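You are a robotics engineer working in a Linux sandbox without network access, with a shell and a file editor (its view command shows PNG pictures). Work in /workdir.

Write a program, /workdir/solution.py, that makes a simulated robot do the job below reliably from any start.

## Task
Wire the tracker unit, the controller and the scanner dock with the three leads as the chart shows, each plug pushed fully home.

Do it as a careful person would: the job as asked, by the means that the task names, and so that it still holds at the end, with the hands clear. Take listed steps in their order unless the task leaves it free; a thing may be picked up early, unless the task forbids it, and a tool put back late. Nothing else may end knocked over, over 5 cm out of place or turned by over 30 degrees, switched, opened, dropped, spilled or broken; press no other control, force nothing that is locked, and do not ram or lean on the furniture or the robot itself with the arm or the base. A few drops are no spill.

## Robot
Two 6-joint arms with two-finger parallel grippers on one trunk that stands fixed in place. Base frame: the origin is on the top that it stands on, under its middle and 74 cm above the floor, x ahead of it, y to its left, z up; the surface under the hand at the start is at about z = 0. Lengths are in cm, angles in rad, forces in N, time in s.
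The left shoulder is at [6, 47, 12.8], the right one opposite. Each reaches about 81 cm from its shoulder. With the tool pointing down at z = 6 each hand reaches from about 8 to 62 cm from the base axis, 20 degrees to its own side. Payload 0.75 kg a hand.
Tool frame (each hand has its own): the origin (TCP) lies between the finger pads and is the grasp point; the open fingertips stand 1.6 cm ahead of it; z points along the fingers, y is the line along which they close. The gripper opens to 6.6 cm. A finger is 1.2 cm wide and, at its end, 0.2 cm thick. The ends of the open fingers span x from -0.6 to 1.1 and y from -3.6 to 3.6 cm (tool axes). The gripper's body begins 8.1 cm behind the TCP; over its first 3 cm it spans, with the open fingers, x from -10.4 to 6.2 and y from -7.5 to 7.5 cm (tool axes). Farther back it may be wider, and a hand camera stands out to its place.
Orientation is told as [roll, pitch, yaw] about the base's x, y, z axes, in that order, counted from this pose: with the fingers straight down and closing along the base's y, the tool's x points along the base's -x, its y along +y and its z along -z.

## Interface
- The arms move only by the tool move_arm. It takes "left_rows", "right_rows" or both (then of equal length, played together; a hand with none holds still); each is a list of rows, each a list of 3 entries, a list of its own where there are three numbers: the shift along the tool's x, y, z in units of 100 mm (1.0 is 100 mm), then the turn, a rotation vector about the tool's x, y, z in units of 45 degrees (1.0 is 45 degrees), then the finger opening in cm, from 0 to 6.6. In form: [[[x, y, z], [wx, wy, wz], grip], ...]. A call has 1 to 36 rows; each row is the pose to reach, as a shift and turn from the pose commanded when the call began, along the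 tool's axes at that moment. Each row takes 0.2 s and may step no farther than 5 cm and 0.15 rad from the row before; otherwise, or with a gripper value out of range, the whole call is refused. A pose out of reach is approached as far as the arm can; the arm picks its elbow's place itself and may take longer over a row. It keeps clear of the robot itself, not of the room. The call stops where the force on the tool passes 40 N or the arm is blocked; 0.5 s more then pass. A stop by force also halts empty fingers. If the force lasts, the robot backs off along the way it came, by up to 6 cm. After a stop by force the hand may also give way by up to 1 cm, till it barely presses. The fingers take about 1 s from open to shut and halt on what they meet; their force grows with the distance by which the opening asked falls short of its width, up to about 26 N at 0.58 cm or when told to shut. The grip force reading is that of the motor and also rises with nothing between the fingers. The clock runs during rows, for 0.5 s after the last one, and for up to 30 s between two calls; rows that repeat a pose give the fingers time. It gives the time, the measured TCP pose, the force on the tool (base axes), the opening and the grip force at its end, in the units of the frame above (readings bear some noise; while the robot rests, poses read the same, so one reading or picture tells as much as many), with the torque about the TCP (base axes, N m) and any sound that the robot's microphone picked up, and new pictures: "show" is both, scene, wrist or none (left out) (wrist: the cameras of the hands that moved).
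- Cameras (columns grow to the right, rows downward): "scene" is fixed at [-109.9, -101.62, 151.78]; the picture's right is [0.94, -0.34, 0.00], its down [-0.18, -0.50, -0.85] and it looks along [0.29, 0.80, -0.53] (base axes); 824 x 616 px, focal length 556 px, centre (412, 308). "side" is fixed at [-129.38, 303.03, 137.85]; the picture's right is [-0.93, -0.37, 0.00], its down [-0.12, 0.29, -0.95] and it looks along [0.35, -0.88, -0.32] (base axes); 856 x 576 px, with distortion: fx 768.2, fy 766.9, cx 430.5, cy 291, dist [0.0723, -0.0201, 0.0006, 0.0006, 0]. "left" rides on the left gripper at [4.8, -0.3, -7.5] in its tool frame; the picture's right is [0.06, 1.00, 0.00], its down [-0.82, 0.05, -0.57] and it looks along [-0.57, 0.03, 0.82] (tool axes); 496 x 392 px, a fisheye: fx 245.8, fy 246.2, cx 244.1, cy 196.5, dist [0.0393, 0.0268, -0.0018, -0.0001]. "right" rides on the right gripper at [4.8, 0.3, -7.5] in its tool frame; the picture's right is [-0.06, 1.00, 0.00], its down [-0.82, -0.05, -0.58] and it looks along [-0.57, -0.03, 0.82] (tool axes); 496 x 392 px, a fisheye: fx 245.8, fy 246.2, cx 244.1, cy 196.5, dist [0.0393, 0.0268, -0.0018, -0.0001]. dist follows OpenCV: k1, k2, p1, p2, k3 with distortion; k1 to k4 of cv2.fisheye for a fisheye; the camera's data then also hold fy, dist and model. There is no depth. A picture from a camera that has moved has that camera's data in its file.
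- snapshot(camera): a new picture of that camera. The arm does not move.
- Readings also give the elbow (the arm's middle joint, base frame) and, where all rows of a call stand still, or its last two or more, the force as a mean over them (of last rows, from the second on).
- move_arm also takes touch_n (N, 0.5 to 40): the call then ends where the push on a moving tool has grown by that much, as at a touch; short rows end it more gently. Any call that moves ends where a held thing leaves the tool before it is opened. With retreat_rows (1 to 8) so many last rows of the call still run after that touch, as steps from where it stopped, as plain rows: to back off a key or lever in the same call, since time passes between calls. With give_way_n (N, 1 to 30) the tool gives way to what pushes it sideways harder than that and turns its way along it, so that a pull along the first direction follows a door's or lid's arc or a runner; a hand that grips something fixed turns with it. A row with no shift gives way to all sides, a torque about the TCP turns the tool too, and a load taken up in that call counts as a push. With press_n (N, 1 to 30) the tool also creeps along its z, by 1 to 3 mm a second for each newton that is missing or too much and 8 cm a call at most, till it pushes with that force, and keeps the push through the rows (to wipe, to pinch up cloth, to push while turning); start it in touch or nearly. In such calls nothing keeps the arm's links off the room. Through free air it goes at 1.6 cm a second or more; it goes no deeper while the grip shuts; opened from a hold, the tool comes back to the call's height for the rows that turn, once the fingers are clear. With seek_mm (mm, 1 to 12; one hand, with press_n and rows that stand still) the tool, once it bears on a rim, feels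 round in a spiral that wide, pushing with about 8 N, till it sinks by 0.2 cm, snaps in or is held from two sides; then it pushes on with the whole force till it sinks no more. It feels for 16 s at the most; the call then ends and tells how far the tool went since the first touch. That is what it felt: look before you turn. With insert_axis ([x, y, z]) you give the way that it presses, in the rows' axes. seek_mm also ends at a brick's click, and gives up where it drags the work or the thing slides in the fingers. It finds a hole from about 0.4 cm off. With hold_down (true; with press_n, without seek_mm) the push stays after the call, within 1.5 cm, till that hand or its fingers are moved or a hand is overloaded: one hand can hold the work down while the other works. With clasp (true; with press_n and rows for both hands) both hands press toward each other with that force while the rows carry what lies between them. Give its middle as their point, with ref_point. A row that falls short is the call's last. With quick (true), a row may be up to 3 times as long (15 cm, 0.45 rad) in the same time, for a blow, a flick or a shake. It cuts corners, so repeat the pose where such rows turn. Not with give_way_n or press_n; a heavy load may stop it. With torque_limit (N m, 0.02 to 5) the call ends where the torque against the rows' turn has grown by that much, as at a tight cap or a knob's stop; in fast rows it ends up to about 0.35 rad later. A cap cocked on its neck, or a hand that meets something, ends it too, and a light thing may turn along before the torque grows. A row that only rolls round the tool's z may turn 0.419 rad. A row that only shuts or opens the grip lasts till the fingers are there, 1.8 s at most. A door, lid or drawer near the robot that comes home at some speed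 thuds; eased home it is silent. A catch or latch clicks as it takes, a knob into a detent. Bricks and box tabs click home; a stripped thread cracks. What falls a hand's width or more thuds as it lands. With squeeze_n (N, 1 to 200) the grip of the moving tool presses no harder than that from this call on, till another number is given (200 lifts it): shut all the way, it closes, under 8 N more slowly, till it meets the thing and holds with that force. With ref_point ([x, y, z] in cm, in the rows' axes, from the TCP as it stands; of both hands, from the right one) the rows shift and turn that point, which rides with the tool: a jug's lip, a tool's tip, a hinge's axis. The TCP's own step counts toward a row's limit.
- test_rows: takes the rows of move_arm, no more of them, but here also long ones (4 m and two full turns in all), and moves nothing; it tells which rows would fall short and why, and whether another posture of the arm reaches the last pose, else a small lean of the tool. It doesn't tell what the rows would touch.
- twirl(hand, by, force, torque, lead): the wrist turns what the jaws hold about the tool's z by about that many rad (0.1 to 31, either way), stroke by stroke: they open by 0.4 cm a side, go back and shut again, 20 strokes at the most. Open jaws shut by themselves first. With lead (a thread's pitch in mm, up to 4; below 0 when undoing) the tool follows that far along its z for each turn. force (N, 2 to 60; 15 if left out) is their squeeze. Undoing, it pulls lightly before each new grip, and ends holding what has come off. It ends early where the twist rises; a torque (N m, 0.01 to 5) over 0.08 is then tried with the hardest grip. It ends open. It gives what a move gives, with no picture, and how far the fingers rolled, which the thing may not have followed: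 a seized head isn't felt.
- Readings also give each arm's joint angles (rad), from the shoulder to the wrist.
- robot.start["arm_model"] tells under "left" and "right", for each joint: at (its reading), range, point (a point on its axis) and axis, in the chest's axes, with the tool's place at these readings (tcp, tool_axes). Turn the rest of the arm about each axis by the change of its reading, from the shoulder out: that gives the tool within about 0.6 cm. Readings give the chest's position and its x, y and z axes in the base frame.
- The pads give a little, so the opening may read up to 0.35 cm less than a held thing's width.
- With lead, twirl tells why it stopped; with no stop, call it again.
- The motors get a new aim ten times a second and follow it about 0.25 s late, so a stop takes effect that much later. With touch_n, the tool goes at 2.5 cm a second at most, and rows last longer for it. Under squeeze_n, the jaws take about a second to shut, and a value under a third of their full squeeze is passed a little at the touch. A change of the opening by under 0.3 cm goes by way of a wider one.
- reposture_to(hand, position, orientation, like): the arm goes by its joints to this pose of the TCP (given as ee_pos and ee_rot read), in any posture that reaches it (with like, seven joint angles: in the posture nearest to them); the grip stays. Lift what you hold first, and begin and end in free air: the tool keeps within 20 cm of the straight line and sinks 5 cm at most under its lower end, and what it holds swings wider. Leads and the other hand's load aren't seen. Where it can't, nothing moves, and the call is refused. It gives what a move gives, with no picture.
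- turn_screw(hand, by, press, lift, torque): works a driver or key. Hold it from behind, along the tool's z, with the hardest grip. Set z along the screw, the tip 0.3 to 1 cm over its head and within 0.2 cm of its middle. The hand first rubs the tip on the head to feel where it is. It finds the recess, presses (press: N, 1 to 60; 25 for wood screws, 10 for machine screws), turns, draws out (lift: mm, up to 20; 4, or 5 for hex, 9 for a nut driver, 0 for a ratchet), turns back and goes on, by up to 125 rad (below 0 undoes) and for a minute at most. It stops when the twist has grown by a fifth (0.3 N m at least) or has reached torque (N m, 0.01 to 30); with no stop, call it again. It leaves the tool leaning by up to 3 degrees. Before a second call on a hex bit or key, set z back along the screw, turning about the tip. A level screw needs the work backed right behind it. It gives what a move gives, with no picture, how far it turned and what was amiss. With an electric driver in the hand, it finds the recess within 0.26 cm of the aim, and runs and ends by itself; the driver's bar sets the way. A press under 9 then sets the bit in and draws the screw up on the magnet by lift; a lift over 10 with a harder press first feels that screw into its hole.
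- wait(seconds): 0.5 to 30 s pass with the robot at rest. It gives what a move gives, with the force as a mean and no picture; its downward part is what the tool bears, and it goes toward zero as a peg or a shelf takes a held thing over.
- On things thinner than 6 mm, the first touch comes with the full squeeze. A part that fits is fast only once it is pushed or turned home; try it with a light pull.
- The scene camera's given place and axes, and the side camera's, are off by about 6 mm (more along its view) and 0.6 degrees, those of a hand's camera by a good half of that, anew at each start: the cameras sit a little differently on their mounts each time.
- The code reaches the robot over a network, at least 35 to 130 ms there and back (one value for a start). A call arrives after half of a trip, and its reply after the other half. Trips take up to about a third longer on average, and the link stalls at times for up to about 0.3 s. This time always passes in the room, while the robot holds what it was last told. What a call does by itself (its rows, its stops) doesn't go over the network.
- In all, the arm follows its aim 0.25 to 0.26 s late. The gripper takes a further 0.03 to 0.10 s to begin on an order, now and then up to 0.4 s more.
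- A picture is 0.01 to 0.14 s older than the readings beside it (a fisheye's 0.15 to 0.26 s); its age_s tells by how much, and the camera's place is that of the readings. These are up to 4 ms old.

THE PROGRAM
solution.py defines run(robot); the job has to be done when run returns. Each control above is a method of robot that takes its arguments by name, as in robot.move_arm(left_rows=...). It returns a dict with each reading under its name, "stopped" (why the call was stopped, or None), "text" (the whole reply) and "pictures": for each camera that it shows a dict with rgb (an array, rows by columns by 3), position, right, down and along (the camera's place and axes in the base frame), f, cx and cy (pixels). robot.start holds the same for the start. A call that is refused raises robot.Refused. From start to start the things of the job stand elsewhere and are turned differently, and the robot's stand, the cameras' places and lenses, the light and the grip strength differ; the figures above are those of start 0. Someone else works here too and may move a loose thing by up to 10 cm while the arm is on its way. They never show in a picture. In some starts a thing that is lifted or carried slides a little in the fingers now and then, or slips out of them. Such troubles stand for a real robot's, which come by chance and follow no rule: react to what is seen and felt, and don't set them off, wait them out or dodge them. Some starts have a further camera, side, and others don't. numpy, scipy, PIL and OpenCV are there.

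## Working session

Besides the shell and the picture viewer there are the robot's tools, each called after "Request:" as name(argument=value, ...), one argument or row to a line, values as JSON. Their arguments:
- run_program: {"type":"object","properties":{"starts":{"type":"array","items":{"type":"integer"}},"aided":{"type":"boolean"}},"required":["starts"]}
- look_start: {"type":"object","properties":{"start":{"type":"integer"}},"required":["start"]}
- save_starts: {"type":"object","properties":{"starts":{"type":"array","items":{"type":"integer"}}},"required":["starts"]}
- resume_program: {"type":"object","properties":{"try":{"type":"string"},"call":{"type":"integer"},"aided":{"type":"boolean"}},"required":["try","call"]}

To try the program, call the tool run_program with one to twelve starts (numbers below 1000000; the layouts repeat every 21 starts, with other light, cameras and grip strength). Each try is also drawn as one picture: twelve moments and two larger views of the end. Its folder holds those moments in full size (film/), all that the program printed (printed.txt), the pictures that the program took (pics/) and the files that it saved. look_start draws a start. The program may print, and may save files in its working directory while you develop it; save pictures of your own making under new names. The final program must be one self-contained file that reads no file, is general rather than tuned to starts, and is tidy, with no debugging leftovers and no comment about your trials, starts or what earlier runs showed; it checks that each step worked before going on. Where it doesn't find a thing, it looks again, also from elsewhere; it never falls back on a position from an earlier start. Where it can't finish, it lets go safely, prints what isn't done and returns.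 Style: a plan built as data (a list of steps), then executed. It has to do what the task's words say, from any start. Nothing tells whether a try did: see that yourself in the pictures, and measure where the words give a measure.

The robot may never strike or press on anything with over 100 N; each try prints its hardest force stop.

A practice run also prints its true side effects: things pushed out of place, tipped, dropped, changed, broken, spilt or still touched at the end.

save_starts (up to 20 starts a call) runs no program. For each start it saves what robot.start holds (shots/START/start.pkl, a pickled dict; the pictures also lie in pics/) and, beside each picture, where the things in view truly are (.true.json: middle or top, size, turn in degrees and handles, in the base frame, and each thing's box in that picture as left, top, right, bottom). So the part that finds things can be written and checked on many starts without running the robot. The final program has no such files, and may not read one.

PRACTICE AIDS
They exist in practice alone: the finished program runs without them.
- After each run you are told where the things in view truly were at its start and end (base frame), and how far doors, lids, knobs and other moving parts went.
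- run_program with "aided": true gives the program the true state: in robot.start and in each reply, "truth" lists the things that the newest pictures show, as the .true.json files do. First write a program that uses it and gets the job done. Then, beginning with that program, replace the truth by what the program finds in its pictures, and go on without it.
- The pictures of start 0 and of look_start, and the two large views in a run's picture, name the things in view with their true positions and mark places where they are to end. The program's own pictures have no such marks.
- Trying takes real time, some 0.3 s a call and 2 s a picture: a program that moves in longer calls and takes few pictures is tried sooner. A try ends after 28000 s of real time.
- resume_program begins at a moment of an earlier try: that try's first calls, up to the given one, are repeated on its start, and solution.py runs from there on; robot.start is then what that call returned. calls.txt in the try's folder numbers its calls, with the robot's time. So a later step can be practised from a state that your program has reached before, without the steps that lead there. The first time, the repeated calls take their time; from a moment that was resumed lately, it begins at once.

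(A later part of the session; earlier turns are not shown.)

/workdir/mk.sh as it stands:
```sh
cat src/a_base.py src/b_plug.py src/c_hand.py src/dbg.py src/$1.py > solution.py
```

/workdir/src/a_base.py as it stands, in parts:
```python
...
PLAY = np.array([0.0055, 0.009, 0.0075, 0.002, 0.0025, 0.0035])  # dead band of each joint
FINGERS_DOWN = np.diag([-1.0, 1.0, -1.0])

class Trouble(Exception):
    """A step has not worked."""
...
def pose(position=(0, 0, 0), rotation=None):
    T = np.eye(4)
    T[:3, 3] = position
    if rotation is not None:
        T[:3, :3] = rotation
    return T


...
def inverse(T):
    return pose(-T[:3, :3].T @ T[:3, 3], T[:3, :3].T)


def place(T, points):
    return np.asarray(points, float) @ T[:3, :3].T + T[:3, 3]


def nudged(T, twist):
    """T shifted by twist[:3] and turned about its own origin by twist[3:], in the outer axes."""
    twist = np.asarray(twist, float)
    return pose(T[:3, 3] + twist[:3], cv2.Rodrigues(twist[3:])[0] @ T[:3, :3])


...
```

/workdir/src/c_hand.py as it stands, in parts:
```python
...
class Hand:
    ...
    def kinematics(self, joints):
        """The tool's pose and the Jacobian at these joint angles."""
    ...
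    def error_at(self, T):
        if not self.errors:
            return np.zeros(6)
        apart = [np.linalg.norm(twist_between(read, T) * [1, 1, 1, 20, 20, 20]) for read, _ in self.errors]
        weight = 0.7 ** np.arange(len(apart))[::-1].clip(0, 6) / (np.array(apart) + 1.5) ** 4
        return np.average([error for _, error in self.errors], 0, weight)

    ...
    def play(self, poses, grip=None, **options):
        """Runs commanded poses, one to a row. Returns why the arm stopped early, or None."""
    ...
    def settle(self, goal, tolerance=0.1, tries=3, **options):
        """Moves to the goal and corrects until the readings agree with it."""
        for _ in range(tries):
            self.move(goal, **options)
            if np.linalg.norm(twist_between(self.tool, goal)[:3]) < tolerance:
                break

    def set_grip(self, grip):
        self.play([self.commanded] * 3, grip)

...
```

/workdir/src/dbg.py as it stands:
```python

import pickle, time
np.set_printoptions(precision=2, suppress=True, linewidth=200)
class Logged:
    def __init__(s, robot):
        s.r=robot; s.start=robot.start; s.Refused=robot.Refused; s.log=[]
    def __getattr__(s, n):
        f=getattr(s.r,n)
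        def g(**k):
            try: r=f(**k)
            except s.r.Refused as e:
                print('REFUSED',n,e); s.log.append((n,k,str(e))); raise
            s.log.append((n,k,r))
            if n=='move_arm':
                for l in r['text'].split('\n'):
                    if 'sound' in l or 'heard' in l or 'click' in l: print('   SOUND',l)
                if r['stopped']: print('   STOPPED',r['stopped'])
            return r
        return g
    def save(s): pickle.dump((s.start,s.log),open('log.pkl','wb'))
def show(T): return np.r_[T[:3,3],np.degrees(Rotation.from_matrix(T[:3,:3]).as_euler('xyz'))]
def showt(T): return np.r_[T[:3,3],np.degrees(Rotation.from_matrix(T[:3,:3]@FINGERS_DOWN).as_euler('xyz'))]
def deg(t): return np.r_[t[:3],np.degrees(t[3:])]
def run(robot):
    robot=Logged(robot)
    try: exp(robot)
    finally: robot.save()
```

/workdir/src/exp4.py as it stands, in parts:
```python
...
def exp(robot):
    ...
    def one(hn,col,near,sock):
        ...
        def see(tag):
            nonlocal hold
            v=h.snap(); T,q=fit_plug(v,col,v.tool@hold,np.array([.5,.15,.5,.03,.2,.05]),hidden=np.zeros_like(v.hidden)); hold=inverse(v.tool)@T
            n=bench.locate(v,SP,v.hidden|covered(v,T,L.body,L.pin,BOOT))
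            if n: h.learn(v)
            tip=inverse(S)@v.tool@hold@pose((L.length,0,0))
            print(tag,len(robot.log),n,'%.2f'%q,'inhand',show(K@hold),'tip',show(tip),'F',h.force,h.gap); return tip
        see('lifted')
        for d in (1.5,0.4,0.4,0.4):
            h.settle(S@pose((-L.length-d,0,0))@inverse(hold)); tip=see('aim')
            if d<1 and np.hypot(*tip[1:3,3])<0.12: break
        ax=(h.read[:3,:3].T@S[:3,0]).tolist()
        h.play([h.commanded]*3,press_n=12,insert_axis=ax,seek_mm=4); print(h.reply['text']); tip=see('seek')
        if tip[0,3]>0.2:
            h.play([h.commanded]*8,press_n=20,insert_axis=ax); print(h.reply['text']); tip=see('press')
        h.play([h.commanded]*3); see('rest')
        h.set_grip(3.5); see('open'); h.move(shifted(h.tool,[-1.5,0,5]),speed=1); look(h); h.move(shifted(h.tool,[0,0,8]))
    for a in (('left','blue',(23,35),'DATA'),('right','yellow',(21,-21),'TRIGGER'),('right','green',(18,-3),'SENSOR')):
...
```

View /tmp/a.png

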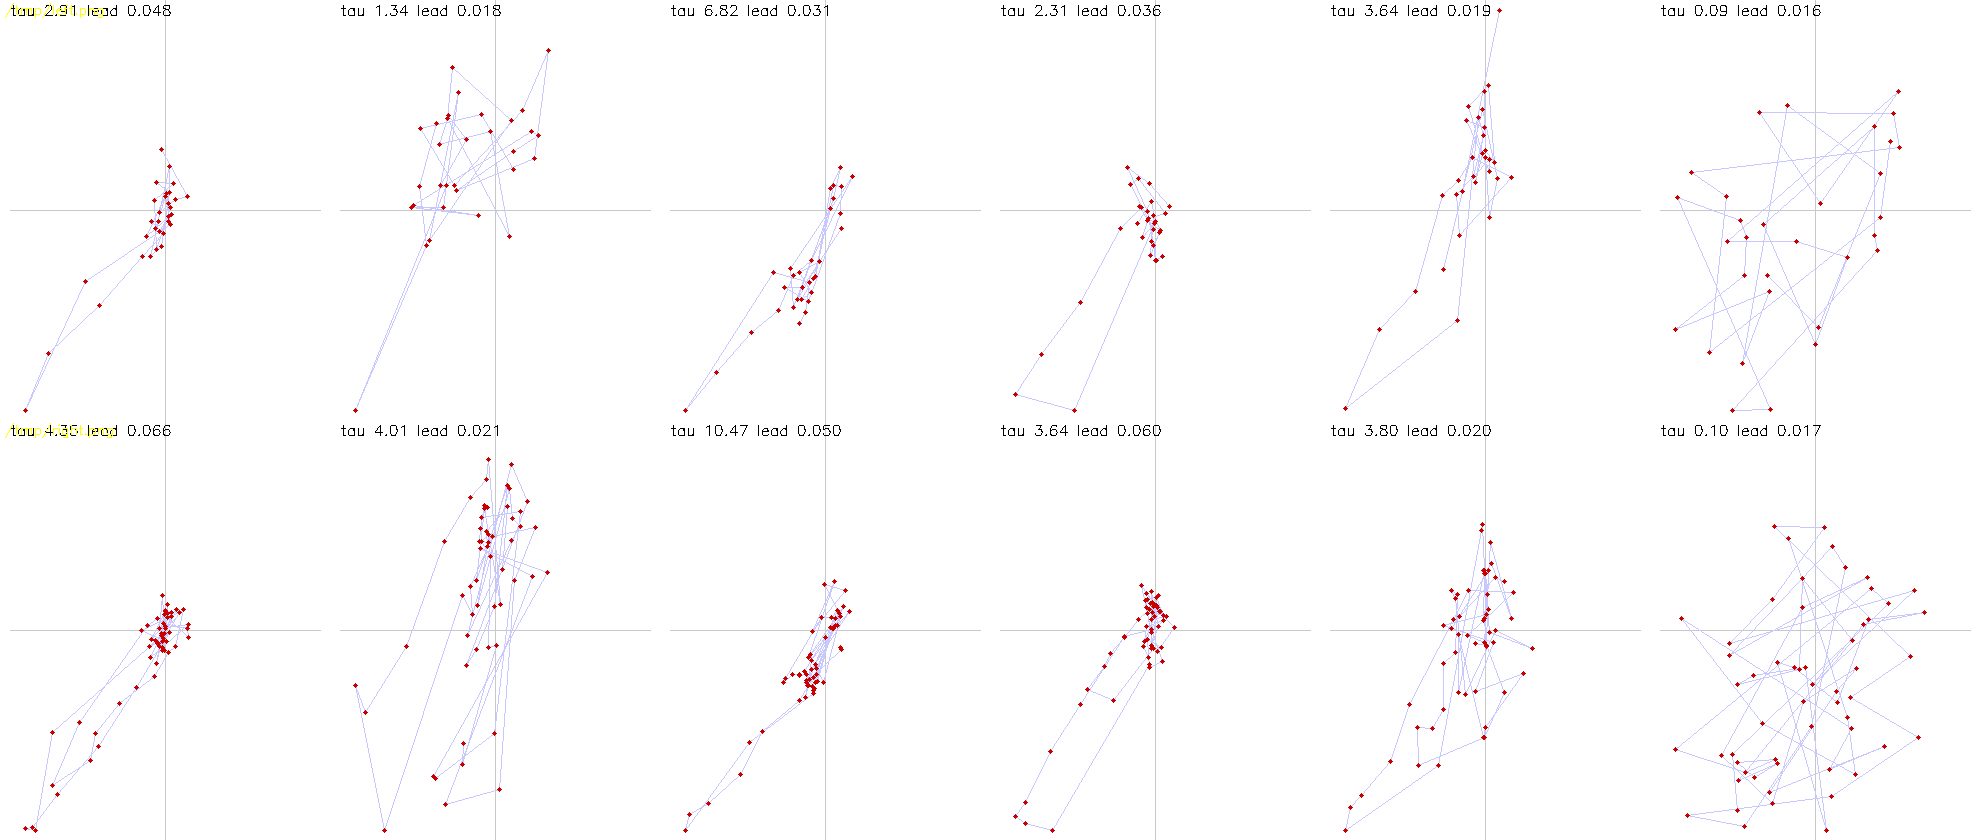

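```bash
cd /workdir && python3 - <<'EOF'
s=open('src/a_base.py').read()
s=s.replace("FINGERS_DOWN =","STIFFNESS = np.array([68.0, 220.0, 220.0, 65.0, 160.0, 16.0]) * 100  # of each joint, N cm / rad\nFINGERS_DOWN =")
open('src/a_base.py','w').write(s)
s=open('src/c_hand.py').read()
s=s.replace("    def set_grip(",'''    def bear(self, goal, force, point, shake=(1.5, -1.3, 1.1, -0.9, 0.7)):
        """Commands what it takes to push with this force at this point while standing at the goal.
        A fading shake of the joints takes their friction out."""
        T = nudged(goal, -self.error_at(self.read))
        J = self.kinematics(self.joints)[1]
        lead = self.sag + J.T @ np.r_[force, np.cross(point - goal[:3, 3], force)] / STIFFNESS
        poses = [nudged(T, J @ (lead + k * PLAY)) for k in (0, *shake, 0) for _ in range(2)]
        stopped = self.play(poses + poses[-1:])
        if stopped:
            raise Trouble(f"the {self.name} hand was stopped: {stopped}")

    def set_grip(''')
open('src/c_hand.py','w').write(s)
s=open('src/exp4.py').read()
a=s.index("        for d in (1.5,0.4"); b=s.index("        h.set_grip(3.5)")
s=s[:a]+'''        def at(d,dy=0,dz=0): return S@pose((-L.length+d,dy,dz))@inverse(hold)
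        ax=S[:3,0]
        def go(d,F,dy=0,dz=0,tag='go'):
            g=at(d,dy,dz); h.bear(g,F*ax,place(g@hold,(0,0,0))); print('    mean',h.reply.get(hn+'_mean force'),h.reply[hn+'_moment'],'lead',(h.lead()-h.sag)*1000); return see('%s d=%.2f F=%.0f %.2f %.2f'%(tag,d,F,dy,dz))
        h.settle(at(-1.5)); see('aim')
        h.settle(at(-0.4)); see('aim')
        for k in range(3):
            go(-0.4,0); h.sag=h.lead()
        for dy,dz in ((0.15,0),(0,0.15),(0,-0.25),(-0.3,0)):
            go(-0.4,0,dy,dz); h.sag=h.lead(); go(0.4,1,dy,dz,'   try'); go(-0.4,0,dy,dz)
        go(-0.4,0); h.sag=h.lead(); tip=go(0.4,1); F=3
        for k in range(14):
            d=tip[0,3]; tip=go(d+0.2,F)
            if 'snap' in h.reply.get('heard',''): break
            if tip[0,3]-d<0.2: F+=3
            if F>24: break
        go(tip[0,3],18); go(tip[0,3],0); go(tip[0,3],-3); go(tip[0,3],5);  go(tip[0,3],0)
'''+s[b:]
open('src/exp5.py','w').write(s)
EOF
sh mk.sh exp5
```

```text
(no output)
```

Request:
run_program(
  starts=[5],
  aided=true,
)

```text
start 5: the program crashed; ended at 422 s after 244 calls; force stops 0; side effects: green lead a is still touched; picture: runs/012_start5/film.png
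truly, at the start (base frame, cm): blue lead middle [11.8, 26.3, 0.3]; blue plug middle [23.5, 35.2, 0.8], turned -108.0 degrees; blue plug middle [16.3, 12.3, 0.8], turned -108.0 degrees; green lead middle [6.7, -11.0, 0.3]; green plug middle [18.5, -3.1, 0.8], turned -110.0 degrees; green plug middle [10.5, -24.7, 0.8], turned -111.0 degrees; yellow lead middle [5.4, 15.7, 0.3]; yellow plug middle [21.0, 52.7, 0.8], turned -90.0 degrees; yellow plug middle [20.9, -21.4, 0.8], turned -90.0 degrees; wiring chart middle [61.2, 5.8, 13.3], turned -89.0 degrees
truly, at the end (base frame, cm): blue lead middle [13.1, 23.7, 1.8]; blue plug middle [26.9, 32.5, 5.0], turned -90.0 degrees; blue plug middle [16.2, 12.1, 0.8], turned -94.0 degrees; green lead middle [11.6, -12.5, 1.6]; green plug middle [26.9, -5.5, 5.0], turned -90.0 degrees; green plug middle [10.4, -24.7, 0.8], turned -111.0 degrees; yellow lead middle [9.3, 9.9, 0.6]; yellow plug middle [20.8, 52.6, 0.8], turned -65.0 degrees; yellow plug middle [24.8, -29.2, 0.8], turned -97.0 degrees; wiring chart middle [61.2, 5.8, 13.3], turned -89.0 degrees
3] lead [-19.34   6.01  -9.05 -10.74   3.33   1.94]
go d=0.36 F=3 0.00 0.00 237 88 1.00 inhand [  0.01   0.02   0.33  -1.59 -12.76   0.52] tip [ 0.23  0.01  0.18 -0.47 -1.75  0.2 ] F [-4.6 -2.1 -2.7] 1.45
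    mean [-7.67, -2.82, 1.77] [-0.09, 0.13, -0.07] lead [-36.51   6.81  -4.68 -17.08  -4.19   3.4 ]
go d=0.43 F=6 0.00 0.00 239 94 1.00 inhand [-0.02 -0.01  0.22 -2.01 -7.44 -0.44] tip [ 0.32  0.    0.16 -0.44  5.43 -0.6 ] F [-7.5 -0.4  1.6] 1.45
   SOUND heard: snap
    mean [-9.06, -0.25, 0.82] [-0.04, 0.11, -0.02] lead [-49.02  -1.41   1.7  -26.08  -6.48   1.72]
go d=0.52 F=9 0.00 0.00 241 96 1.00 inhand [-0.02 -0.    0.25 -1.1  -8.94 -0.16] tip [ 0.9   0.02  0.15  1.48 -1.53 -0.15] F [-8.5  0.4  0.1] 1.45
    mean [-22.21, -5.72, -0.93] [0.05, 0.17, 0.04] lead [-105.09   -3.12   -6.72  -54.17  -11.68    3.2 ]
go d=0.90 F=18 0.00 0.00 243 90 1.00 inhand [-0.05  0.01  0.27 -0.2  -8.99  0.12] tip [ 0.88 -0.    0.14  0.93  0.18  0.02] F [-22.5  -6.1  -2.1] 1.44
REFUSED move_arm row 1 steps farther than a row can; nothing moved
Traceback (most recent call last):
  File "solution.py", line 689, in run
    try: exp(robot)
         ~~~^^^^^^^
  File "solution.py", line 755, in exp
    try: print('=====',a); one(*a)
                           ~~~^^^^
  File "solution.py", line 752, in one
    go(tip[0,3],18); go(tip[0,3],0); go(tip[0,3],-3); go(tip[0,3],5);  go(tip[0,3],0)
                     ~~^^^^^^^^^^^^
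  File "solution.py", line 739, in go
    g=at(d,dy,dz); h.bear(g,F*ax,place(g@hold,(0,0,0))); print('    mean',h.reply.get(hn+'_mean force'),h.reply[hn+'_moment'],'lead',(h.lead()-h.sag)*1000); return see('%s d=%.2f F=%.0f %.2f %.2f'%(tag,d,F,dy,dz))
                   ~~~~~~^^^^^^^^^^^^^^^^^^^^^^^^^^^^^^
  File "solution.py", line 645, in bear
    stopped = self.play(poses + poses[-1:])
  File "solution.py", line 588, in play
    reply = self.robot.move_arm(**{self.name + "_rows": self._rows(poses, self.grip)}, **options)
  File "solution.py", line 673, in g
    try: r=f(**k)
           ~^^^^^
Refused: row 1 steps farther than a row can; nothing moved
```

```bash
cd /workdir && grep -v -E '^(left|right)_|^chest|^time_s' $(ls -d runs/* | tail -1)/printed.txt | awk '/^    mean/{m=$0; next} {print $0 m; m=""}' | sed -e 's/  */ /g' | cut -c1-260
```

```text
[ 4.95 -0.31 -7.34 -35.28 0. 86.27]
[ 4.78 0.08 -7.03 -34.99 -0.17 93.73]
===== ('left', 'blue', (23, 35), 'DATA')
plug [ 24.64 35.19 0.7 -0.26 -0.9 -17.39] 1.0 rel [-0.06 -0.06 -3.65 -1.74 -1.84 1.58]
plug [ 24.63 35.18 0.73 0.13 -0.56 -16.85] 1.0 rel [-0.02 0.04 -1.95 -0.25 -1.35 0.32]
plug [ 24.68 35.17 0.71 -0.02 -0.98 -17.04] 1.0 rel [ 0.04 0.08 -0.02 0.44 -0.83 -0.25]
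lifted 27 64 1.00 inhand [ 0.03 0.01 -0.01 0.12 -1.31 0.1 ] tip [ -2.19 1.82 -0.15 0.31 -1.06 -17.04] F [-0.1 1.4 -3.1] 1.7
aim 31 59 1.00 inhand [ 0.02 0.01 -0. -0.19 -0.97 0.06] tip [-1.4 -0.07 -0.14 -0.64 0.06 0.59] F [-0.3 -1.7 2.1] 1.7
aim 35 50 1.00 inhand [ 0.01 0.01 -0. -0.22 -0.69 0.12] tip [-0.32 0.06 0.22 -0.37 -0.09 -0.07] F [ 1.2 -2.7 -0.5] 1.7
go d=-0.40 F=0 0.00 0.00 37 47 1.00 inhand [ 0.02 0.01 -0.01 0. -1.09 0.19] tip [-0.44 -0.02 -0.12 0.46 -0.09 0.1 ] F [-0.1 -1.6 -1.6] 1.7 mean [-1.67, 0.3, -0.43] [0.05, 0.02, 0.06] lead [-0.78 -6.62 0.52 0.43 3.2 -3.67]
go d=-0.40 F=0 0.00 0.00 39 47 1.00 inhand [ 0.01 0.01 -0. -0.22 -0.79 0.17] tip [-0.27 0. 0.1 -0.22 0.12 0.16] F [ 2.3 -1.5 -1.7] 1.7 mean [1.46, -1.61, -0.75] [0.04, 0.07, -0.02] lead [ 0.3 -0.57 4.45 4.4 -4.99 -4.97]
go d=-0.40 F=0 0.00 0.00 41 46 1.00 inhand [ 0.02 0.01 -0.01 -0.21 -0.96 0.08] tip [-0.43 0.08 -0.02 -0.13 -0.16 -0.12] F [ 0.9 -0.7 -0.9] 1.7 mean [-0.13, 0.37, -0.94] [-0.03, -0.04, 0.04] lead [ 4.72 4.47 -3.68 -4.85 -0.07 9.07]
go d=-0.40 F=0 0.15 0.00 43 46 1.00 inhand [ 0.02 0.01 -0.01 -0.13 -1.16 0.05] tip [-0.39 0.13 -0.09 0.12 -0.32 0.05] F [-0.3 -1. -0.1] 1.7 mean [0.83, 0.06, -0.14] [0.09, 0.04, 0.0] lead [-2.5 -3.3 -2.32 4.7 5.65 -7.78]
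 try d=0.40 F=1 0.15 0.00 45 45 1.00 inhand [ 0.02 0.01 -0. -0.16 -1.15 0.02] tip [ 0.05 0.2 -0.11 0.21 0.69 -0.3 ] F [-2.7 -0.3 -0.7] 1.7 mean [-2.97, 0.8, -0.95] [0.02, 0.06, 0.0] lead [-7.92 1.22 -4.48 -8.88 -8.25 4.89]
go d=-0.40 F=0 0.15 0.00 47 51 1.00 inhand [ 0.02 0.01 -0.01 -0.2 -0.9 0.02] tip [-0.38 0.16 0.01 0.02 0.35 -0.04] F [ 1.5 -1. -1.4] 1.7 mean [1.2, -0.48, -1.03] [0.06, 0.05, -0.03] lead [ 1.68 -0.85 3.34 -4.42 -5.74 6.34]
go d=-0.40 F=0 0.00 0.15 49 49 1.00 inhand [ 0.01 -0. -0. -0.21 -0.9 -0.17] tip [-0.36 -0.13 0.23 -0.05 0.13 -0.32] F [-0.9 -0.5 -0.2] 1.7 mean [0.37, -0.31, -0.17] [0.0, 0.03, -0.01] lead [-0.46 -1.85 5.67 -3.62 -4.24 4.61]
 try d=0.40 F=1 0.00 0.15 51 46 1.00 inhand [ 0. 0. 0.03 -0.27 -1.65 -0.02] tip [ 0.27 0.04 0.01 0.06 -0.61 -0.06] F [-0.5 -0.8 -1.6] 1.7 mean [-0.77, -0.18, -1.47] [0.03, 0.01, -0.01] lead [-5.51 -4.47 -4.91 0.11 3.14 -2.71]
go d=-0.40 F=0 0.00 0.15 53 48 1.00 inhand [ 0.01 0.01 0.02 -0.13 -1.77 0.04] tip [-0.53 -0.08 0.14 0.25 -0.23 0.08] F [-0.5 0.9 -0.2] 1.7 mean [-0.93, 0.57, -0.5] [0.01, -0.01, 0.0] lead [-9. 2.34 -1.95 2.38 -3.15 -9.53]
go d=-0.40 F=0 0.00 -0.25 55 44 1.00 inhand [ 0.02 0.01 0.02 -0.13 -1.86 0.07] tip [-0.48 0.01 -0.21 0.11 -0.06 0.05] F [ 0.1 -1.1 -1.6] 1.7 mean [0.13, -0.8, -0.54] [0.0, -0.03, 0.03] lead [-2.6 2.5 -0.43 0.63 -2.89 -2.76]
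 try d=0.40 F=1 0.00 -0.25 57 40 1.00 inhand [ 0.01 0.01 0.02 -0.22 -1.95 -0. ] tip [ 0.03 0.27 -0.53 0.24 0.48 -0.11] F [-5.3 -0.3 -1.3] 1.7 mean [-4.46, 0.81, -1.32] [0.0, 0.03, 0.03] lead [-2.57 -0.6 -9.58 -5.31 -5.05 0.41]
go d=-0.40 F=0 0.00 -0.25 59 43 1.00 inhand [ 0.02 0.01 0.02 -0.15 -1.93 0.02] tip [-0.43 -0.02 -0.31 0.08 0.25 -0.11] F [-0.4 0.1 -1.9] 1.7 mean [-0.76, -0.85, -0.66] [-0.04, -0.05, 0.06] lead [-0.99 0.69 -1.76 -2.31 0.77 3.64]
go d=-0.40 F=0 -0.30 0.00 61 48 1.00 inhand [ 0. -0.01 0.05 -0.42 -3.85 -0.4 ] tip [-0.46 -0.2 0.1 -0.16 -2. -0.33] F [-1.3 0.6 -0.9] 1.7 mean [-0.76, 0.65, -1.33] [-0.02, -0.02, -0.01] lead [ 1.13 3.09 -1.64 1.37 -3.67 -0.58]
 try d=0.40 F=1 -0.30 0.00 63 44 1.00 inhand [-0. -0.01 0.05 -0.6 -3.7 -0.37] tip [ 0.04 -0.27 -0.26 -0.08 0.93 -0.42] F [-5.1 -0.9 -1.2] 1.7 mean [-3.49, -0.31, -1.41] [-0.04, 0.03, 0.03] lead [ -5.74 -4.9 -3.88 -12.09 -3.7 8.92]
go d=-0.40 F=0 -0.30 0.00 65 46 1.00 inhand [ 0. -0.01 0.05 -0.69 -3.71 -0.35] tip [-0.4 -0.38 -0.18 -0.09 0.03 0.24] F [ 0.7 -1.8 -1.5] 1.7 mean [1.52, -1.37, -1.4] [0.03, 0.04, 0.08] lead [ 0.38 -4.64 -2.68 -3.52 8.26 -0.34]
go d=-0.40 F=0 0.00 0.00 67 44 1.00 inhand [ 0. 0.01 0.05 -0.49 -3.67 -0.05] tip [-0.43 -0. -0.1 0.2 0.13 0.04] F [-0.9 1.3 -0.9] 1.7 mean [-1.18, 1.07, -0.6] [-0.04, -0.06, 0.01] lead [ 0.41 -0.12 -4.3 -1.24 7.65 5.34]
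go d=0.40 F=1 0.00 0.00 69 43 1.00 inhand [-0.01 0. 0.11 -0.74 -5.92 -0.14] tip [ 0.3 -0.01 0.05 -0.18 -2.1 -0.05] F [-1.9 0.9 -3.5] 1.7 mean [-2.38, 0.51, -2.56] [-0.06, 0.06, -0.06] lead [-2.61 -5.31 1.55 -4.47 -4.38 -0.56]
go d=0.50 F=3 0.00 0.00 71 42 1.00 inhand [-0.02 0. 0.15 -0.61 -7.2 -0.15] tip [ 0.45 -0.01 0.04 0.3 -1.15 0.02] F [-2.3 -1. -3.3] 1.7 mean [-2.81, -0.48, -2.99] [-0.02, 0.08, 0.01] lead [-9.61 -3.67 -1.16 -5.13 -5.64 -3.7 ]
go d=0.65 F=6 0.00 0.00 73 47 1.00 inhand [-0.03 -0. 0.16 -0.91 -7.21 -0.24] tip [ 0.69 -0.12 0.05 0.3 -0.08 0.52] F [-6.5 2.2 -1.7] 1.7 mean [-5.91, 1.16, -0.55] [-0.02, -0.02, -0.01] lead [-10.65 -3.71 -4.47 -12.94 -6.39 1.29]
go d=0.89 F=6 0.00 0.00 75 49 1.00 inhand [-0.04 -0. 0.17 -0.73 -7.54 -0.2 ] tip [ 0.76 -0.14 0.04 0.69 0.13 0.38] F [-7.3 1. 1.9] 1.7 mean [-8.3, 0.63, 2.05] [0.05, 0.07, -0.01] lead [-16.08 -3.5 -4.21 -15. -12.89 0.52]
go d=0.96 F=9 0.00 0.00 77 52 1.00 inhand [-0.04 -0. 0.19 -0.75 -8.06 -0.2 ] tip [ 0.94 -0.02 -0.02 -0.25 0.27 -0.28] F [-10.4 -0.6 1.8] 1.7 mean [-10.51, -0.19, 0.86] [0.06, 0.17, 0.0] lead [-21.27 -4.84 -6.2 -21.73 -16.81 5.03]
 SOUND heard: snap
go d=1.14 F=12 0.00 0.00 79 49 1.00 inhand [-0.05 -0. 0.19 -0.78 -7.76 -0.17] tip [ 1.25 0.04 -0.07 -0.05 0.83 0.01] F [-12. 2.2 -4.1] 1.7 mean [-12.07, 0.74, -3.29] [-0.16, -0.08, -0.06] lead [-25.79 -8.45 -10.47 -21.06 -16.43 -0.28]
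go d=1.25 F=18 0.00 0.00 81 49 1.00 inhand [-0.05 -0. 0.19 -0.79 -7.87 -0.2 ] tip [ 1.26 0.04 -0.05 -0.03 0.65 -0.16] F [-21.6 4.2 -0.8] 1.7 mean [-20.44, 3.49, -0.28] [-0.66, -0.38, -0.25] lead [-35.31 -10.94 -18.48 -36.38 -26.27 8.28]
go d=1.25 F=0 0.00 0.00 83 49 1.00 inhand [-0.05 -0. 0.19 -1. -8.22 -0.23] tip [ 1.27 0.06 -0.05 -0.2 0.11 0.01] F [-1.5 3.2 -0.2] 1.7 mean [-1.62, 2.86, -0.09] [-0.09, -0.08, -0.06] lead [ 0.03 -4.67 4.02 0.88 -7.12 -1.88]
go d=1.25 F=-3 0.00 0.00 85 50 1.00 inhand [-0.05 -0. 0.19 -0.87 -8.19 -0.25] tip [ 1.26 0.05 -0.05 0.41 0.3 0.01] F [ 2.3 2.2 -1. ] 1.7 mean [2.23, 1.71, -1.78] [0.05, -0.12, -0.05] lead [ 5.08 -2.74 6.94 8.33 -3.04 -2.79]
go d=1.25 F=5 0.00 0.00 87 51 1.00 inhand [-0.05 -0. 0.19 -0.78 -7.86 -0.2 ] tip [ 1.26 0.06 -0.07 0.37 0.76 -0.03] F [-4.9 2.7 -2.4] 1.7 mean [-5.53, 2.04, -1.54] [-0.28, -0.13, -0.2] lead [ -9.47 -5.33 -3.34 -9.18 -10.64 3.13]
go d=1.25 F=0 0.00 0.00 89 49 1.00 inhand [-0.05 0. 0.19 -0.9 -8.06 -0.16] tip [ 1.26 0.06 -0.07 0.2 0.13 0.42] F [ 0.5 1. -0.8] 1.7 mean [0.2, 1.84, 0.21] [0.04, 0.06, 0.14] lead [ 1.13 -6.32 4.65 -0.18 -7.18 -5.6 ]
open 91 52 1.00 inhand [-0.04 0.04 0.17 -1.09 -8.26 -0.04] tip [ 1.23 0.02 -0.03 0.02 -0.24 0.59] F [ 1.4 -0.2 -1.1] 3.51
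===== ('right', 'yellow', (21, -21), 'TRIGGER')
plug [ 21.7 -20.93 0.92 0.14 -0.16 1.39] 1.0 rel [ 0.05 0.62 -3.96 0.22 0.87 1.82]
plug [ 21.81 -20.91 0.85 0.12 -0.52 1.15] 1.0 rel [-0.06 0.12 -1.94 0.88 -0.28 0.18]
plug [ 21.82 -20.93 0.78 -0.14 -0.61 1.13] 0.9850746268656716 rel [-0.08 0.07 -0.06 -0.6 -0.46 0.56]
lifted 109 50 1.00 inhand [ 0.01 0.01 -0.15 0.25 -3.11 0.32] tip [-4.15 8.87 -0.2 -0.22 -2.79 0.7 ] F [ 0.2 -0.4 -2.6] 1.43
aim 111 36 1.00 inhand [ 0.01 0. -0.14 -1.52 -3.51 0.2 ] tip [-1.48 0.21 0.08 -0.49 -0.28 -0.18] F [ 0.9 4.5 -0.3] 1.43
aim 115 30 1.00 inhand [ 0.02 0.01 -0.15 -1.14 -3.65 0.33] tip [-0.42 -0. -0.12 0.02 -0.03 -0.11] F [-2.7 -2.3 -0.4] 1.42
go d=-0.40 F=0 0.00 0.00 117 30 0.99 inhand [ 0.01 0.01 -0.15 -0.79 -3.39 0.28] tip [-0.42 -0.08 0.09 0.39 0.45 -0.48] F [ 0.3 -0.1 -1.3] 1.42 mean [0.25, -0.57, -0.68] [0.03, -0.04, 0.02] lead [ 0.75 5.32 0.61 -1.32 -5.14 -2.04]
go d=-0.40 F=0 0.00 0.00 119 33 1.00 inhand [ 0.01 0.01 -0.15 -0.47 -3.6 0.21] tip [-0.35 0.02 -0.13 0.56 0.07 0.21] F [-0.1 0. -0.2] 1.42 mean [0.25, -0.18, 0.02] [0.04, 0.0, 0.02] lead [ 1.85 -1.59 -2.96 -2.77 6.17 3.5 ]
go d=-0.40 F=0 0.00 0.00 121 29 1.00 inhand [ 0.02 0. -0.15 -0.15 -3.7 0.15] tip [-0.39 -0.11 0.05 0.14 -0.05 -0.21] F [ 0. -1. -0.6] 1.42 mean [-0.25, -1.3, -0.66] [-0.01, 0.06, 0.02] lead [ 0.95 -2.37 3.89 3.71 -5.65 -4.07]
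go d=-0.40 F=0 0.15 0.00 123 32 1.00 inhand [ 0.01 -0. -0.14 -0.59 -3.51 0.03] tip [-0.43 0.43 -0.04 -0.25 0.74 0.27] F [-0.6 0.9 -1. ] 1.42 mean [-0.84, 0.84, -0.27] [-0.06, 0.0, -0.06] lead [-8.42 1.5 0.21 -4.71 3.01 2.48]
 try d=0.40 F=1 0.15 0.00 125 22 1.00 inhand [-0.04 0. -0.04 -0.76 -4.86 0.01] tip [ 0.35 0.03 0.24 -0.34 -1.79 -0.57] F [-0.1 -1. -1.5] 1.44 mean [-0.63, 0.15, -0.62] [0.01, -0.04, 0.02] lead [-2.1 2.36 -3.71 2.9 -1.17 -8.99]
go d=-0.40 F=0 0.15 0.00 127 29 1.00 inhand [-0.03 0. -0.04 -0.75 -5.22 0.01] tip [-0.34 0.01 0.01 -0.37 -0.53 -0.32] F [-1.6 -0.9 -0.5] 1.44 mean [-1.35, -0.98, -0.27] [0.02, -0.05, 0.01] lead [ 2.56 -0.03 -1.02 4.03 -1.13 -2.31]
go d=-0.40 F=0 0.00 0.15 129 28 1.00 inhand [-0.03 0.01 0.03 -1.12 -8.3 0.15] tip [-0.26 -0.07 0.4 -0.16 -3.31 -0.04] F [ 0.2 -0.1 -0.1] 1.43 mean [0.21, -0.74, -0.39] [0.02, -0.02, 0.04] lead [ 7.79 -0.67 -1.44 3.32 5. 2.26]
 try d=0.40 F=1 0.00 0.15 131 22 0.97 inhand [ -0.07 0.02 0.12 -0.93 -10.29 0.41] tip [ 0.28 0.05 0.29 -0.39 -1.68 0.16] F [-0.9 -0.6 -1. ] 1.43 mean [-0.81, -0.53, -1.43] [-0.07, 0.1, -0.04] lead [-2.5 -4.68 0.67 -6.73 -6.51 3.9 ]
go d=-0.40 F=0 0.00 0.15 133 37 0.97 inhand [ -0.07 0.01 0.12 -1.22 -10.07 0.33] tip [-0.63 0.03 -0.01 -0.33 0.72 0.01] F [ 1.1 0.6 -1.6] 1.43 mean [1.2, 1.27, -1.23] [0.0, 0.04, 0.02] lead [-7.39 -1.7 -1.16 -2.99 -5.05 -7. ]
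go d=-0.40 F=0 0.00 -0.25 135 31 0.99 inhand [ -0.07 0.01 0.12 -1.41 -10.17 0.27] tip [-0.55 -0.13 -0.47 -0.89 0.68 -0.38] F [ 0.1 -0.1 -1.5] 1.43 mean [-0.02, -0.09, -1.68] [-0.01, 0.01, -0.02] lead [-1.41 -2.32 -3.5 -4.25 -4.44 -0.79]
 try d=0.40 F=1 0.00 -0.25 137 34 0.99 inhand [ -0.07 0.01 0.13 -0.38 -10.17 0.3 ] tip [-0.06 0.05 -0.39 1.67 0.8 0.43] F [-6.4 -2.9 -2.1] 1.43 mean [-5.89, -1.69, -1.2] [0.02, 0.04, -0.06] lead [-11.72 3.9 -7.86 -9.31 -5.23 -3.9 ]
go d=-0.40 F=0 0.00 -0.25 139 28 0.97 inhand [ -0.07 0.01 0.16 -1.14 -12.68 0.2 ] tip [-0.32 -0.02 0.05 -0.59 -2.93 -0.21] F [1.2 0.4 0.2] 1.43 mean [1.11, -0.04, 0.17] [-0.04, 0.06, -0.03] lead [-0.03 1.45 1.43 5.6 1.05 -2.22]
go d=-0.40 F=0 -0.30 0.00 141 27 1.00 inhand [ -0.07 0.01 0.16 -2.07 -12.67 0.15] tip [-0.33 -0.25 0.22 -0.67 -0.45 0.14] F [-0.1 -0.1 -0.4] 1.43 mean [0.12, -1.04, -0.73] [0.04, -0.05, 0.04] lead [ 3.53 3.92 1.7 -0.98 -0.78 4.84]
 try d=0.40 F=1 -0.30 0.00 143 28 0.97 inhand [ -0.06 0.01 0.16 -2.17 -12.83 0.14] tip [-0.03 -0.25 -0.35 -0.82 0.87 0.14] F [-5.6 -1.5 -2.1] 1.43 mean [-4.8, -1.24, -2.66] [0.03, 0.03, 0.0] lead [-13.54 -6.18 -4.76 -7.12 -9.89 -5.12]
go d=-0.40 F=0 -0.30 0.00 145 28 1.00 inhand [ -0.06 0.01 0.16 -1.81 -12.97 0.1 ] tip [-0.35 -0.19 -0.07 0.04 0.11 -0.21] F [ 1.9 0. -1.5] 1.43 mean [1.24, 0.81, -0.87] [-0.07, 0.03, 0.02] lead [-2.93 -5.45 2.64 1.76 1.65 -2.29]
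go d=-0.40 F=0 0.00 0.00 147 33 1.00 inhand [ -0.06 0.01 0.16 -1.65 -12.9 0.07] tip [-0.37 0.12 0.05 0.05 0.01 0.03] F [0.1 0.1 0.2] 1.43 mean [0.68, 0.93, -0.23] [-0.04, 0.06, -0.05] lead [-6.14 -1.37 3.49 4.37 -1.45 -8.01]
go d=0.40 F=1 0.00 0.00 149 27 0.97 inhand [ -0.06 0.01 0.16 -1.38 -12.57 0.08] tip [-0.14 -0.01 -0.11 0.29 0.58 0.19] F [-5.6 -0.2 1. ] 1.43 mean [-5.05, -0.79, 0.94] [-0.12, 0.11, -0.04] lead [ -5.66 1.98 -8.6 -12.02 -3.81 7.52]
go d=0.06 F=3 0.00 0.00 151 28 1.00 inhand [ -0.07 0.01 0.16 -0.14 -12.56 0.12] tip [-0.04 -0.09 -0.21 0.92 0.73 -0.14] F [-5.1 -0.1 -2.6] 1.43 mean [-3.59, 0.26, -1.28] [-0.02, 0.05, -0.03] lead [ -6.11 -1.79 -6.88 -11.36 -4.34 6.21]
go d=0.16 F=6 0.00 0.00 153 27 0.97 inhand [ -0.07 0.01 0.16 -1.09 -12.6 0.11] tip [ 0.04 -0.23 -0.42 -0.81 1.13 0.22] F [-6.5 -1.3 -3.2] 1.43 mean [-6.82, -1.16, -3.03] [0.04, 0.13, 0.0] lead [-10.65 -6.81 -14.28 -17.92 -4.9 5.98]
go d=0.24 F=9 0.00 0.00 155 27 1.00 inhand [-0.07 -0. 0.08 -1.3 -9.95 -0.29] tip [ 0.07 -0.22 -0.48 -0.5 3.48 -0.51] F [-10.7 -2.3 -2.4] 1.43 mean [-10.72, -2.41, -1.91] [0.06, 0.2, 0.02] lead [-20. -5.27 -14.43 -22. -13.99 0.53]
go d=0.27 F=12 0.00 0.00 157 31 1.00 inhand [-0.11 -0.01 -0.04 -1.84 -6.61 -0.43] tip [-0.01 -0.21 -0.4 -0.64 3.85 -0.61] F [-12.9 -1.2 -0.9] 1.43 mean [-13.69, -1.49, -0.38] [0.08, 0.23, -0.11] lead [-26.1 -2.59 -15.41 -32.91 -18.56 1.53]
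go d=0.19 F=15 0.00 0.00 159 32 0.99 inhand [-0.13 -0.01 -0.11 -1.46 -4.21 -0.47] tip [ 0.02 -0.21 -0.44 -0.07 3.35 -0.3 ] F [-18.1 -0.1 1.7] 1.43 mean [-18.46, -0.79, 2.19] [-0.15, 0.18, -0.12] lead [-33.57 -8.95 -15.45 -41.44 -23.15 7.74]
go d=0.22 F=18 0.00 0.00 161 32 1.00 inhand [-0.23 0. -0.2 -0.97 -0.91 -0.08] tip [ 0.02 -0.18 -0.45 0.44 4.4 -0.59] F [-20.3 0.9 1. ] 1.43 mean [-20.02, 0.06, 1.86] [-0.16, 0.49, -0.12] lead [-38.78 -7.88 -18.1 -49.24 -21.95 1.32]
go d=0.22 F=21 0.00 0.00 163 36 1.00 inhand [-0.43 -0.01 -0.32 -0.32 4.73 -0.64] tip [-0.11 -0.18 -0.46 0.83 5.54 -1.32] F [-21.3 0.1 1.8] 1.43 mean [-22.25, 0.08, 1.61] [-0.01, 0.48, -0.1] lead [-49.98 -5.73 -20.15 -51.95 -18.11 -6.42]
go d=0.09 F=24 0.00 0.00 165 46 1.00 inhand [-1.01 0. -0.43 -0.01 13.03 -0.48] tip [-0.16 -0.18 -0.52 0.8 7.87 -0.53] F [-24. 1. 1.1] 1.43 mean [-22.95, 0.06, 1.57] [-0.08, 0.51, -0.1] lead [-51.53 -3.98 -18.78 -51.17 -10.89 -0.57]
go d=-0.16 F=18 0.00 0.00 167 50 0.98 inhand [-1.22 -0.01 -0.52 -1.49 20.68 -1. ] tip [-0.14 -0.17 -0.57 -0.47 7.57 -1.16] F [-21.9 -0.7 2.7] 1.43 mean [-21.53, -0.34, 3.08] [-0.15, 0.49, -0.23] lead [-43.36 -7.9 -11.85 -37.55 0.2 -19.12]
go d=-0.16 F=0 0.00 0.00 169 52 0.94 inhand [-1.27 -0. -0.49 -2.35 20.38 -0.62] tip [ 0.07 0. 0.09 -0.61 -0.46 0.12] F [ 1. -0.2 -1. ] 1.43 mean [0.96, -0.08, -0.22] [0.03, -0.01, 0.08] lead [ 1.06 -2.39 1.96 11.33 -0.84 -13.3 ]
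go d=-0.16 F=-3 0.00 0.00 171 53 0.97 inhand [-1.28 -0.01 -0.48 -3.86 20.45 -0.62] tip [-0.37 0.06 -0.05 -1.39 -0.47 -0.02] F [-0.7 1.7 -0.9] 1.43 mean [-0.23, 1.5, -1.0] [-0.03, 0.03, -0.1] lead [-0.36 0.54 -0.54 7.79 -1.17 -9.66]
go d=-0.16 F=5 0.00 0.00 173 58 0.95 inhand [-1.26 -0. -0.51 -4.95 20.59 -0.4 ] tip [ 0.13 -0.02 0.15 -0.98 -0.23 0.15] F [-1.9 -0.9 -2.8] 1.43 mean [-1.48, -0.2, -1.65] [0.12, 0.01, 0.02] lead [-8.94 1.54 -3.75 5.15 0.3 -8.95]
go d=-0.16 F=0 0.00 0.00 175 56 0.98 inhand [-1.27 -0.01 -0.5 -6.07 20.65 -0.49] tip [-0.18 0.04 -0. -0.91 0.07 -0.15] F [-1.1 1.6 -1.8] 1.43 mean [-0.21, 0.24, -1.06] [-0.05, 0.01, -0.11] lead [-1.54 -0.3 -2.03 6.86 4.31 -9.16]
open 177 58 0.00 inhand [-1.27 -0.01 -0.5 -6.07 20.65 -0.49] tip [-0.21 0.02 0.02 -1. -0.27 0.12] F [-0.1 -0.4 -0.9] 3.55
===== ('right', 'green', (18, -3), 'SENSOR')
plug [ 20.18 -3.2 0.88 0.23 0.04 -19.17] 1.0 rel [ 0. 0.59 -4.11 0.99 0.28 0.79]
plug [ 20.15 -3.19 0.81 0.1 -0.32 -19.29] 1.0 rel [-0.05 -0.04 -1.91 -0.18 0.22 -0.16]
plug [ 20.15 -3.19 0.75 0.69 -0.03 -19.4 ] 0.9848484848484849 rel [-0.04 -0. -0.01 1.01 0.47 0.32]
lifted 195 60 0.97 inhand [ 0.05 0.02 -0.03 0.57 -1.2 0.73] tip [ -7.54 1.52 -0.42 0.39 -1.47 -19.18] F [-0.9 -0.7 -3. ] 1.46
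aim 199 128 1.00 inhand [ 0.06 0.03 -0.03 0.62 -1.93 0.87] tip [-1.62 0.05 0.21 0.23 0.17 0. ] F [-1.9 -4.5 -0.9] 1.46
aim 201 115 1.00 inhand [ 0.06 0.03 -0.02 0.61 -1.77 0.81] tip [-0.44 -0.11 0.05 -0.08 -0.05 -0.14] F [-1.8 -3.8 -0.4] 1.46
go d=-0.40 F=0 0.00 0.00 203 114 1.00 inhand [ 0.07 0.03 -0.02 0.47 -2.05 0.78] tip [-0.39 -0.04 0.02 -0.22 -0.29 0.01] F [-0.7 -1.7 -1.3] 1.46 mean [-0.9, -2.45, -0.75] [0.04, -0.03, -0.02] lead [-0.28 1.19 -1.44 1.35 -0.79 -0.17]
go d=-0.40 F=0 0.00 0.00 205 111 0.98 inhand [ 0.07 0.02 -0.02 0.21 -2.3 0.65] tip [-0.34 0.06 -0.03 -0.25 -0.32 0.08] F [ 0.1 -0.3 -0.2] 1.46 mean [0.34, 0.31, -0.3] [0.03, -0.03, 0.01] lead [-0.32 -1.44 0.48 3.1 0.96 2.94]
go d=-0.40 F=0 0.00 0.00 207 116 1.00 inhand [ 0.06 0.02 -0.02 -0.32 -1.8 0.6 ] tip [-0.5 -0.15 -0.07 -0.93 0.83 -0.15] F [-0.9 -1.7 -1. ] 1.46 mean [-0.47, -1.13, -1.15] [0.05, -0.02, 0.01] lead [ 0.52 0.1 -1.05 -4.84 -5.84 2.19]
go d=-0.40 F=0 0.15 0.00 209 110 1.00 inhand [ 0.06 0.02 -0.02 -0.64 -2.05 0.52] tip [-0.2 0.37 -0.01 0.27 -0.52 0.07] F [ 0.6 0.9 -0.6] 1.46 mean [0.47, 0.5, -0.95] [0.01, -0.06, 0.04] lead [ 1.57 -1.54 1. 2.49 11.54 0.58]
 try d=0.40 F=1 0.15 0.00 211 99 1.00 inhand [ 0.04 0.01 0.07 -0.96 -4.58 0.38] tip [ 0.11 0.01 0.16 -0.49 -2.17 -0.28] F [-1.4 0.3 -2.5] 1.46 mean [-1.27, 0.19, -1.49] [0.03, 0.02, -0.03] lead [-8.95 3.63 -3.49 -7.03 -6.58 -1.94]
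go d=-0.40 F=0 0.15 0.00 213 107 1.00 inhand [ 0.05 0.02 0.06 -1.26 -4.42 0.46] tip [-0.54 0.15 -0. -0.34 0.13 -0.12] F [ 1.1 1.2 -0.8] 1.46 mean [-0.68, -1.22, -0.92] [-0.03, 0.06, -0.06] lead [-3.1 2.77 -5.81 2.49 5.03 -8.94]
go d=-0.40 F=0 0.00 0.15 215 111 1.00 inhand [ 0.05 0.02 0.06 -1.49 -4.64 0.41] tip [-0.67 0.07 0.05 -0.35 -0. 0.15] F [ 1.1 4.2 -1.2] 1.46 mean [0.73, 3.37, -1.02] [-0.07, 0.0, -0.02] lead [-4.52 -1.98 0.65 -4.24 -2.31 1.32]
 try d=0.40 F=1 0.00 0.15 217 106 1.00 inhand [ 0.05 0.02 0.07 -1.84 -4.96 0.62] tip [ 0.14 0.01 0.16 -0.26 -0.17 0.57] F [-3. -1.7 -2.7] 1.46 mean [-2.66, -1.2, -2.51] [0.05, 0.01, -0.03] lead [-10.35 4.28 -7.32 -5.37 0.16 2.59]
go d=-0.40 F=0 0.00 0.15 219 117 1.00 inhand [ 0.05 0.02 0.07 -1.92 -5.01 0.61] tip [-0.24 -0.14 0.38 0.09 -0.2 -0.22] F [0.5 1.8 0.3] 1.46 mean [-0.09, 0.78, -0.67] [-0.06, 0.05, 0.0] lead [ 2.96 6.31 -3.27 3.73 1.47 -3.16]
go d=-0.40 F=0 0.00 -0.25 221 107 1.00 inhand [ 0.05 0.02 0.07 -2.09 -4.58 0.56] tip [-0.28 -0.2 -0.13 -0.26 0.31 -0.45] F [-0.3 -2.6 -1.6] 1.46 mean [-0.67, -1.96, -0.8] [0.0, -0.05, -0.02] lead [ 2.61 5.77 -5.83 2.47 0.66 -4. ]
 try d=0.40 F=1 0.00 -0.25 223 100 1.00 inhand [ 0.02 0.01 0.2 -0.85 -8.24 0.16] tip [ 0.18 0.01 0.16 1.29 -3.73 -0.31] F [-4.4 -3.8 2. ] 1.45 mean [-3.49, -3.79, 1.24] [-0.05, 0.0, -0.04] lead [-10.49 4.63 0.06 -2.89 -6.57 0.44]
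go d=-0.40 F=0 0.00 -0.25 225 91 1.00 inhand [ 0.02 0.01 0.2 -0.81 -8.34 0.18] tip [-0.49 0.1 -0.19 -0.31 -0.07 0.21] F [-0.5 -1.5 -0.4] 1.45 mean [-0.65, -1.63, -0.8] [-0.04, -0.01, -0.02] lead [-0.68 -0.31 1.78 -1.32 -2. 5.6 ]
go d=-0.40 F=0 -0.30 0.00 227 104 1.00 inhand [ 0.02 0.01 0.2 -0.74 -8.27 0.19] tip [-0.34 -0.3 -0. -0.07 0.01 0.12] F [-0.2 -0.5 0. ] 1.45 mean [-0.1, -0.64, -0.69] [-0.05, 0.02, 0.03] lead [-1.13 -2.22 3.5 4.72 -3.92 -2.5 ]
 try d=0.40 F=1 -0.30 0.00 229 90 1.00 inhand [ 0.03 0. 0.2 -0.86 -8.56 0.08] tip [-0.01 -0.2 -0.05 0.1 -0.19 0.16] F [-0.3 3.1 -0.8] 1.45 mean [-0.84, 1.81, -0.55] [-0.1, 0.03, -0.01] lead [-13.07 3.45 -8.07 -7.59 5.76 -2.37]
go d=-0.40 F=0 -0.30 0.00 231 102 1.00 inhand [ 0.02 0.01 0.2 -0.96 -8.44 0.13] tip [-0.42 -0.21 -0. 0.3 0.39 0.13] F [ 0.1 0.1 -0.4] 1.45 mean [-0.13, 0.35, -0.44] [-0.06, -0.02, -0.05] lead [ 2.72 1.37 -1.73 -7.7 5.87 7.41]
go d=-0.40 F=0 0.00 0.00 233 97 1.00 inhand [ 0.02 0.01 0.2 -0.94 -8.42 0.13] tip [-0.4 -0.04 0.01 0.04 0.29 -0.04] F [-2.2 -2.6 -1. ] 1.45 mean [-0.76, -2.46, -0.7] [0.05, -0.02, -0.02] lead [ 2.28 -0.88 2.68 -5.12 -4.05 3.59]
go d=0.40 F=1 0.00 0.00 235 90 1.00 inhand [ 0. 0.02 0.29 -0.89 -11.05 0.43] tip [ 0.16 0.01 0.17 0.27 -2.51 0.41] F [-2.9 -3.3 -2.5] 1.45 mean [-3.21, -2.81, -1.47] [0.04, 0.0, -0.05] lead [-9.06 4.4 -6.58 -5.49 2.17 -0. ]
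go d=0.36 F=3 0.00 0.00 237 88 1.00 inhand [ 0.01 0.02 0.33 -1.59 -12.76 0.52] tip [ 0.23 0.01 0.18 -0.47 -1.75 0.2 ] F [-4.6 -2.1 -2.7] 1.45 mean [-3.62, -2.15, -1.88] [0.04, 0.03, 0.03] lead [-19.34 6.01 -9.05 -10.74 3.33 1.94]
go d=0.43 F=6 0.00 0.00 239 94 1.00 inhand [-0.02 -0.01 0.22 -2.01 -7.44 -0.44] tip [ 0.32 0. 0.16 -0.44 5.43 -0.6 ] F [-7.5 -0.4 1.6] 1.45 mean [-7.67, -2.82, 1.77] [-0.09, 0.13, -0.07] lead [-36.51 6.81 -4.68 -17.08 -4.19 3.4 ]
 SOUND heard: snap
go d=0.52 F=9 0.00 0.00 241 96 1.00 inhand [-0.02 -0. 0.25 -1.1 -8.94 -0.16] tip [ 0.9 0.02 0.15 1.48 -1.53 -0.15] F [-8.5 0.4 0.1] 1.45 mean [-9.06, -0.25, 0.82] [-0.04, 0.11, -0.02] lead [-49.02 -1.41 1.7 -26.08 -6.48 1.72]
go d=0.90 F=18 0.00 0.00 243 90 1.00 inhand [-0.05 0.01 0.27 -0.2 -8.99 0.12] tip [ 0.88 -0. 0.14 0.93 0.18 0.02] F [-22.5 -6.1 -2.1] 1.44 mean [-22.21, -5.72, -0.93] [0.05, 0.17, 0.04] lead [-105.09 -3.12 -6.72 -54.17 -11.68 3.2 ]
REFUSED move_arm row 1 steps farther than a row can; nothing moved
Traceback (most recent call last):
 File "solution.py", line 689, in run
 try: exp(robot)
 ~~~^^^^^^^
 File "solution.py", line 755, in exp
 try: print('=====',a); one(*a)
 ~~~^^^^
 File "solution.py", line 752, in one
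 go(tip[0,3],18); go(tip[0,3],0); go(tip[0,3],-3); go(tip[0,3],5); go(tip[0,3],0)
 ~~^^^^^^^^^^^^
 File "solution.py", line 739, in go
 g=at(d,dy,dz); h.bear(g,F*ax,place(g@hold,(0,0,0))); print(' mean',h.reply.get(hn+'_mean force'),h.reply[hn+'_moment'],'lead',(h.lead()-h.sag)*1000); return see('%s d=%.2f F=%.0f %.2f %.2f'%(tag,d,F,dy,dz))
 ~~~~~~^^^^^^^^^^^^^^^^^^^^^^^^^^^^^^
 File "solution.py", line 645, in bear
 stopped = self.play(poses + poses[-1:])
 File "solution.py", line 588, in play
 reply = self.robot.move_arm(**{self.name + "_rows": self._rows(poses, self.grip)}, **options)
 File "solution.py", line 673, in g
 try: r=f(**k)
 ~^^^^^
Refused: row 1 steps farther than a row can; nothing moved
```

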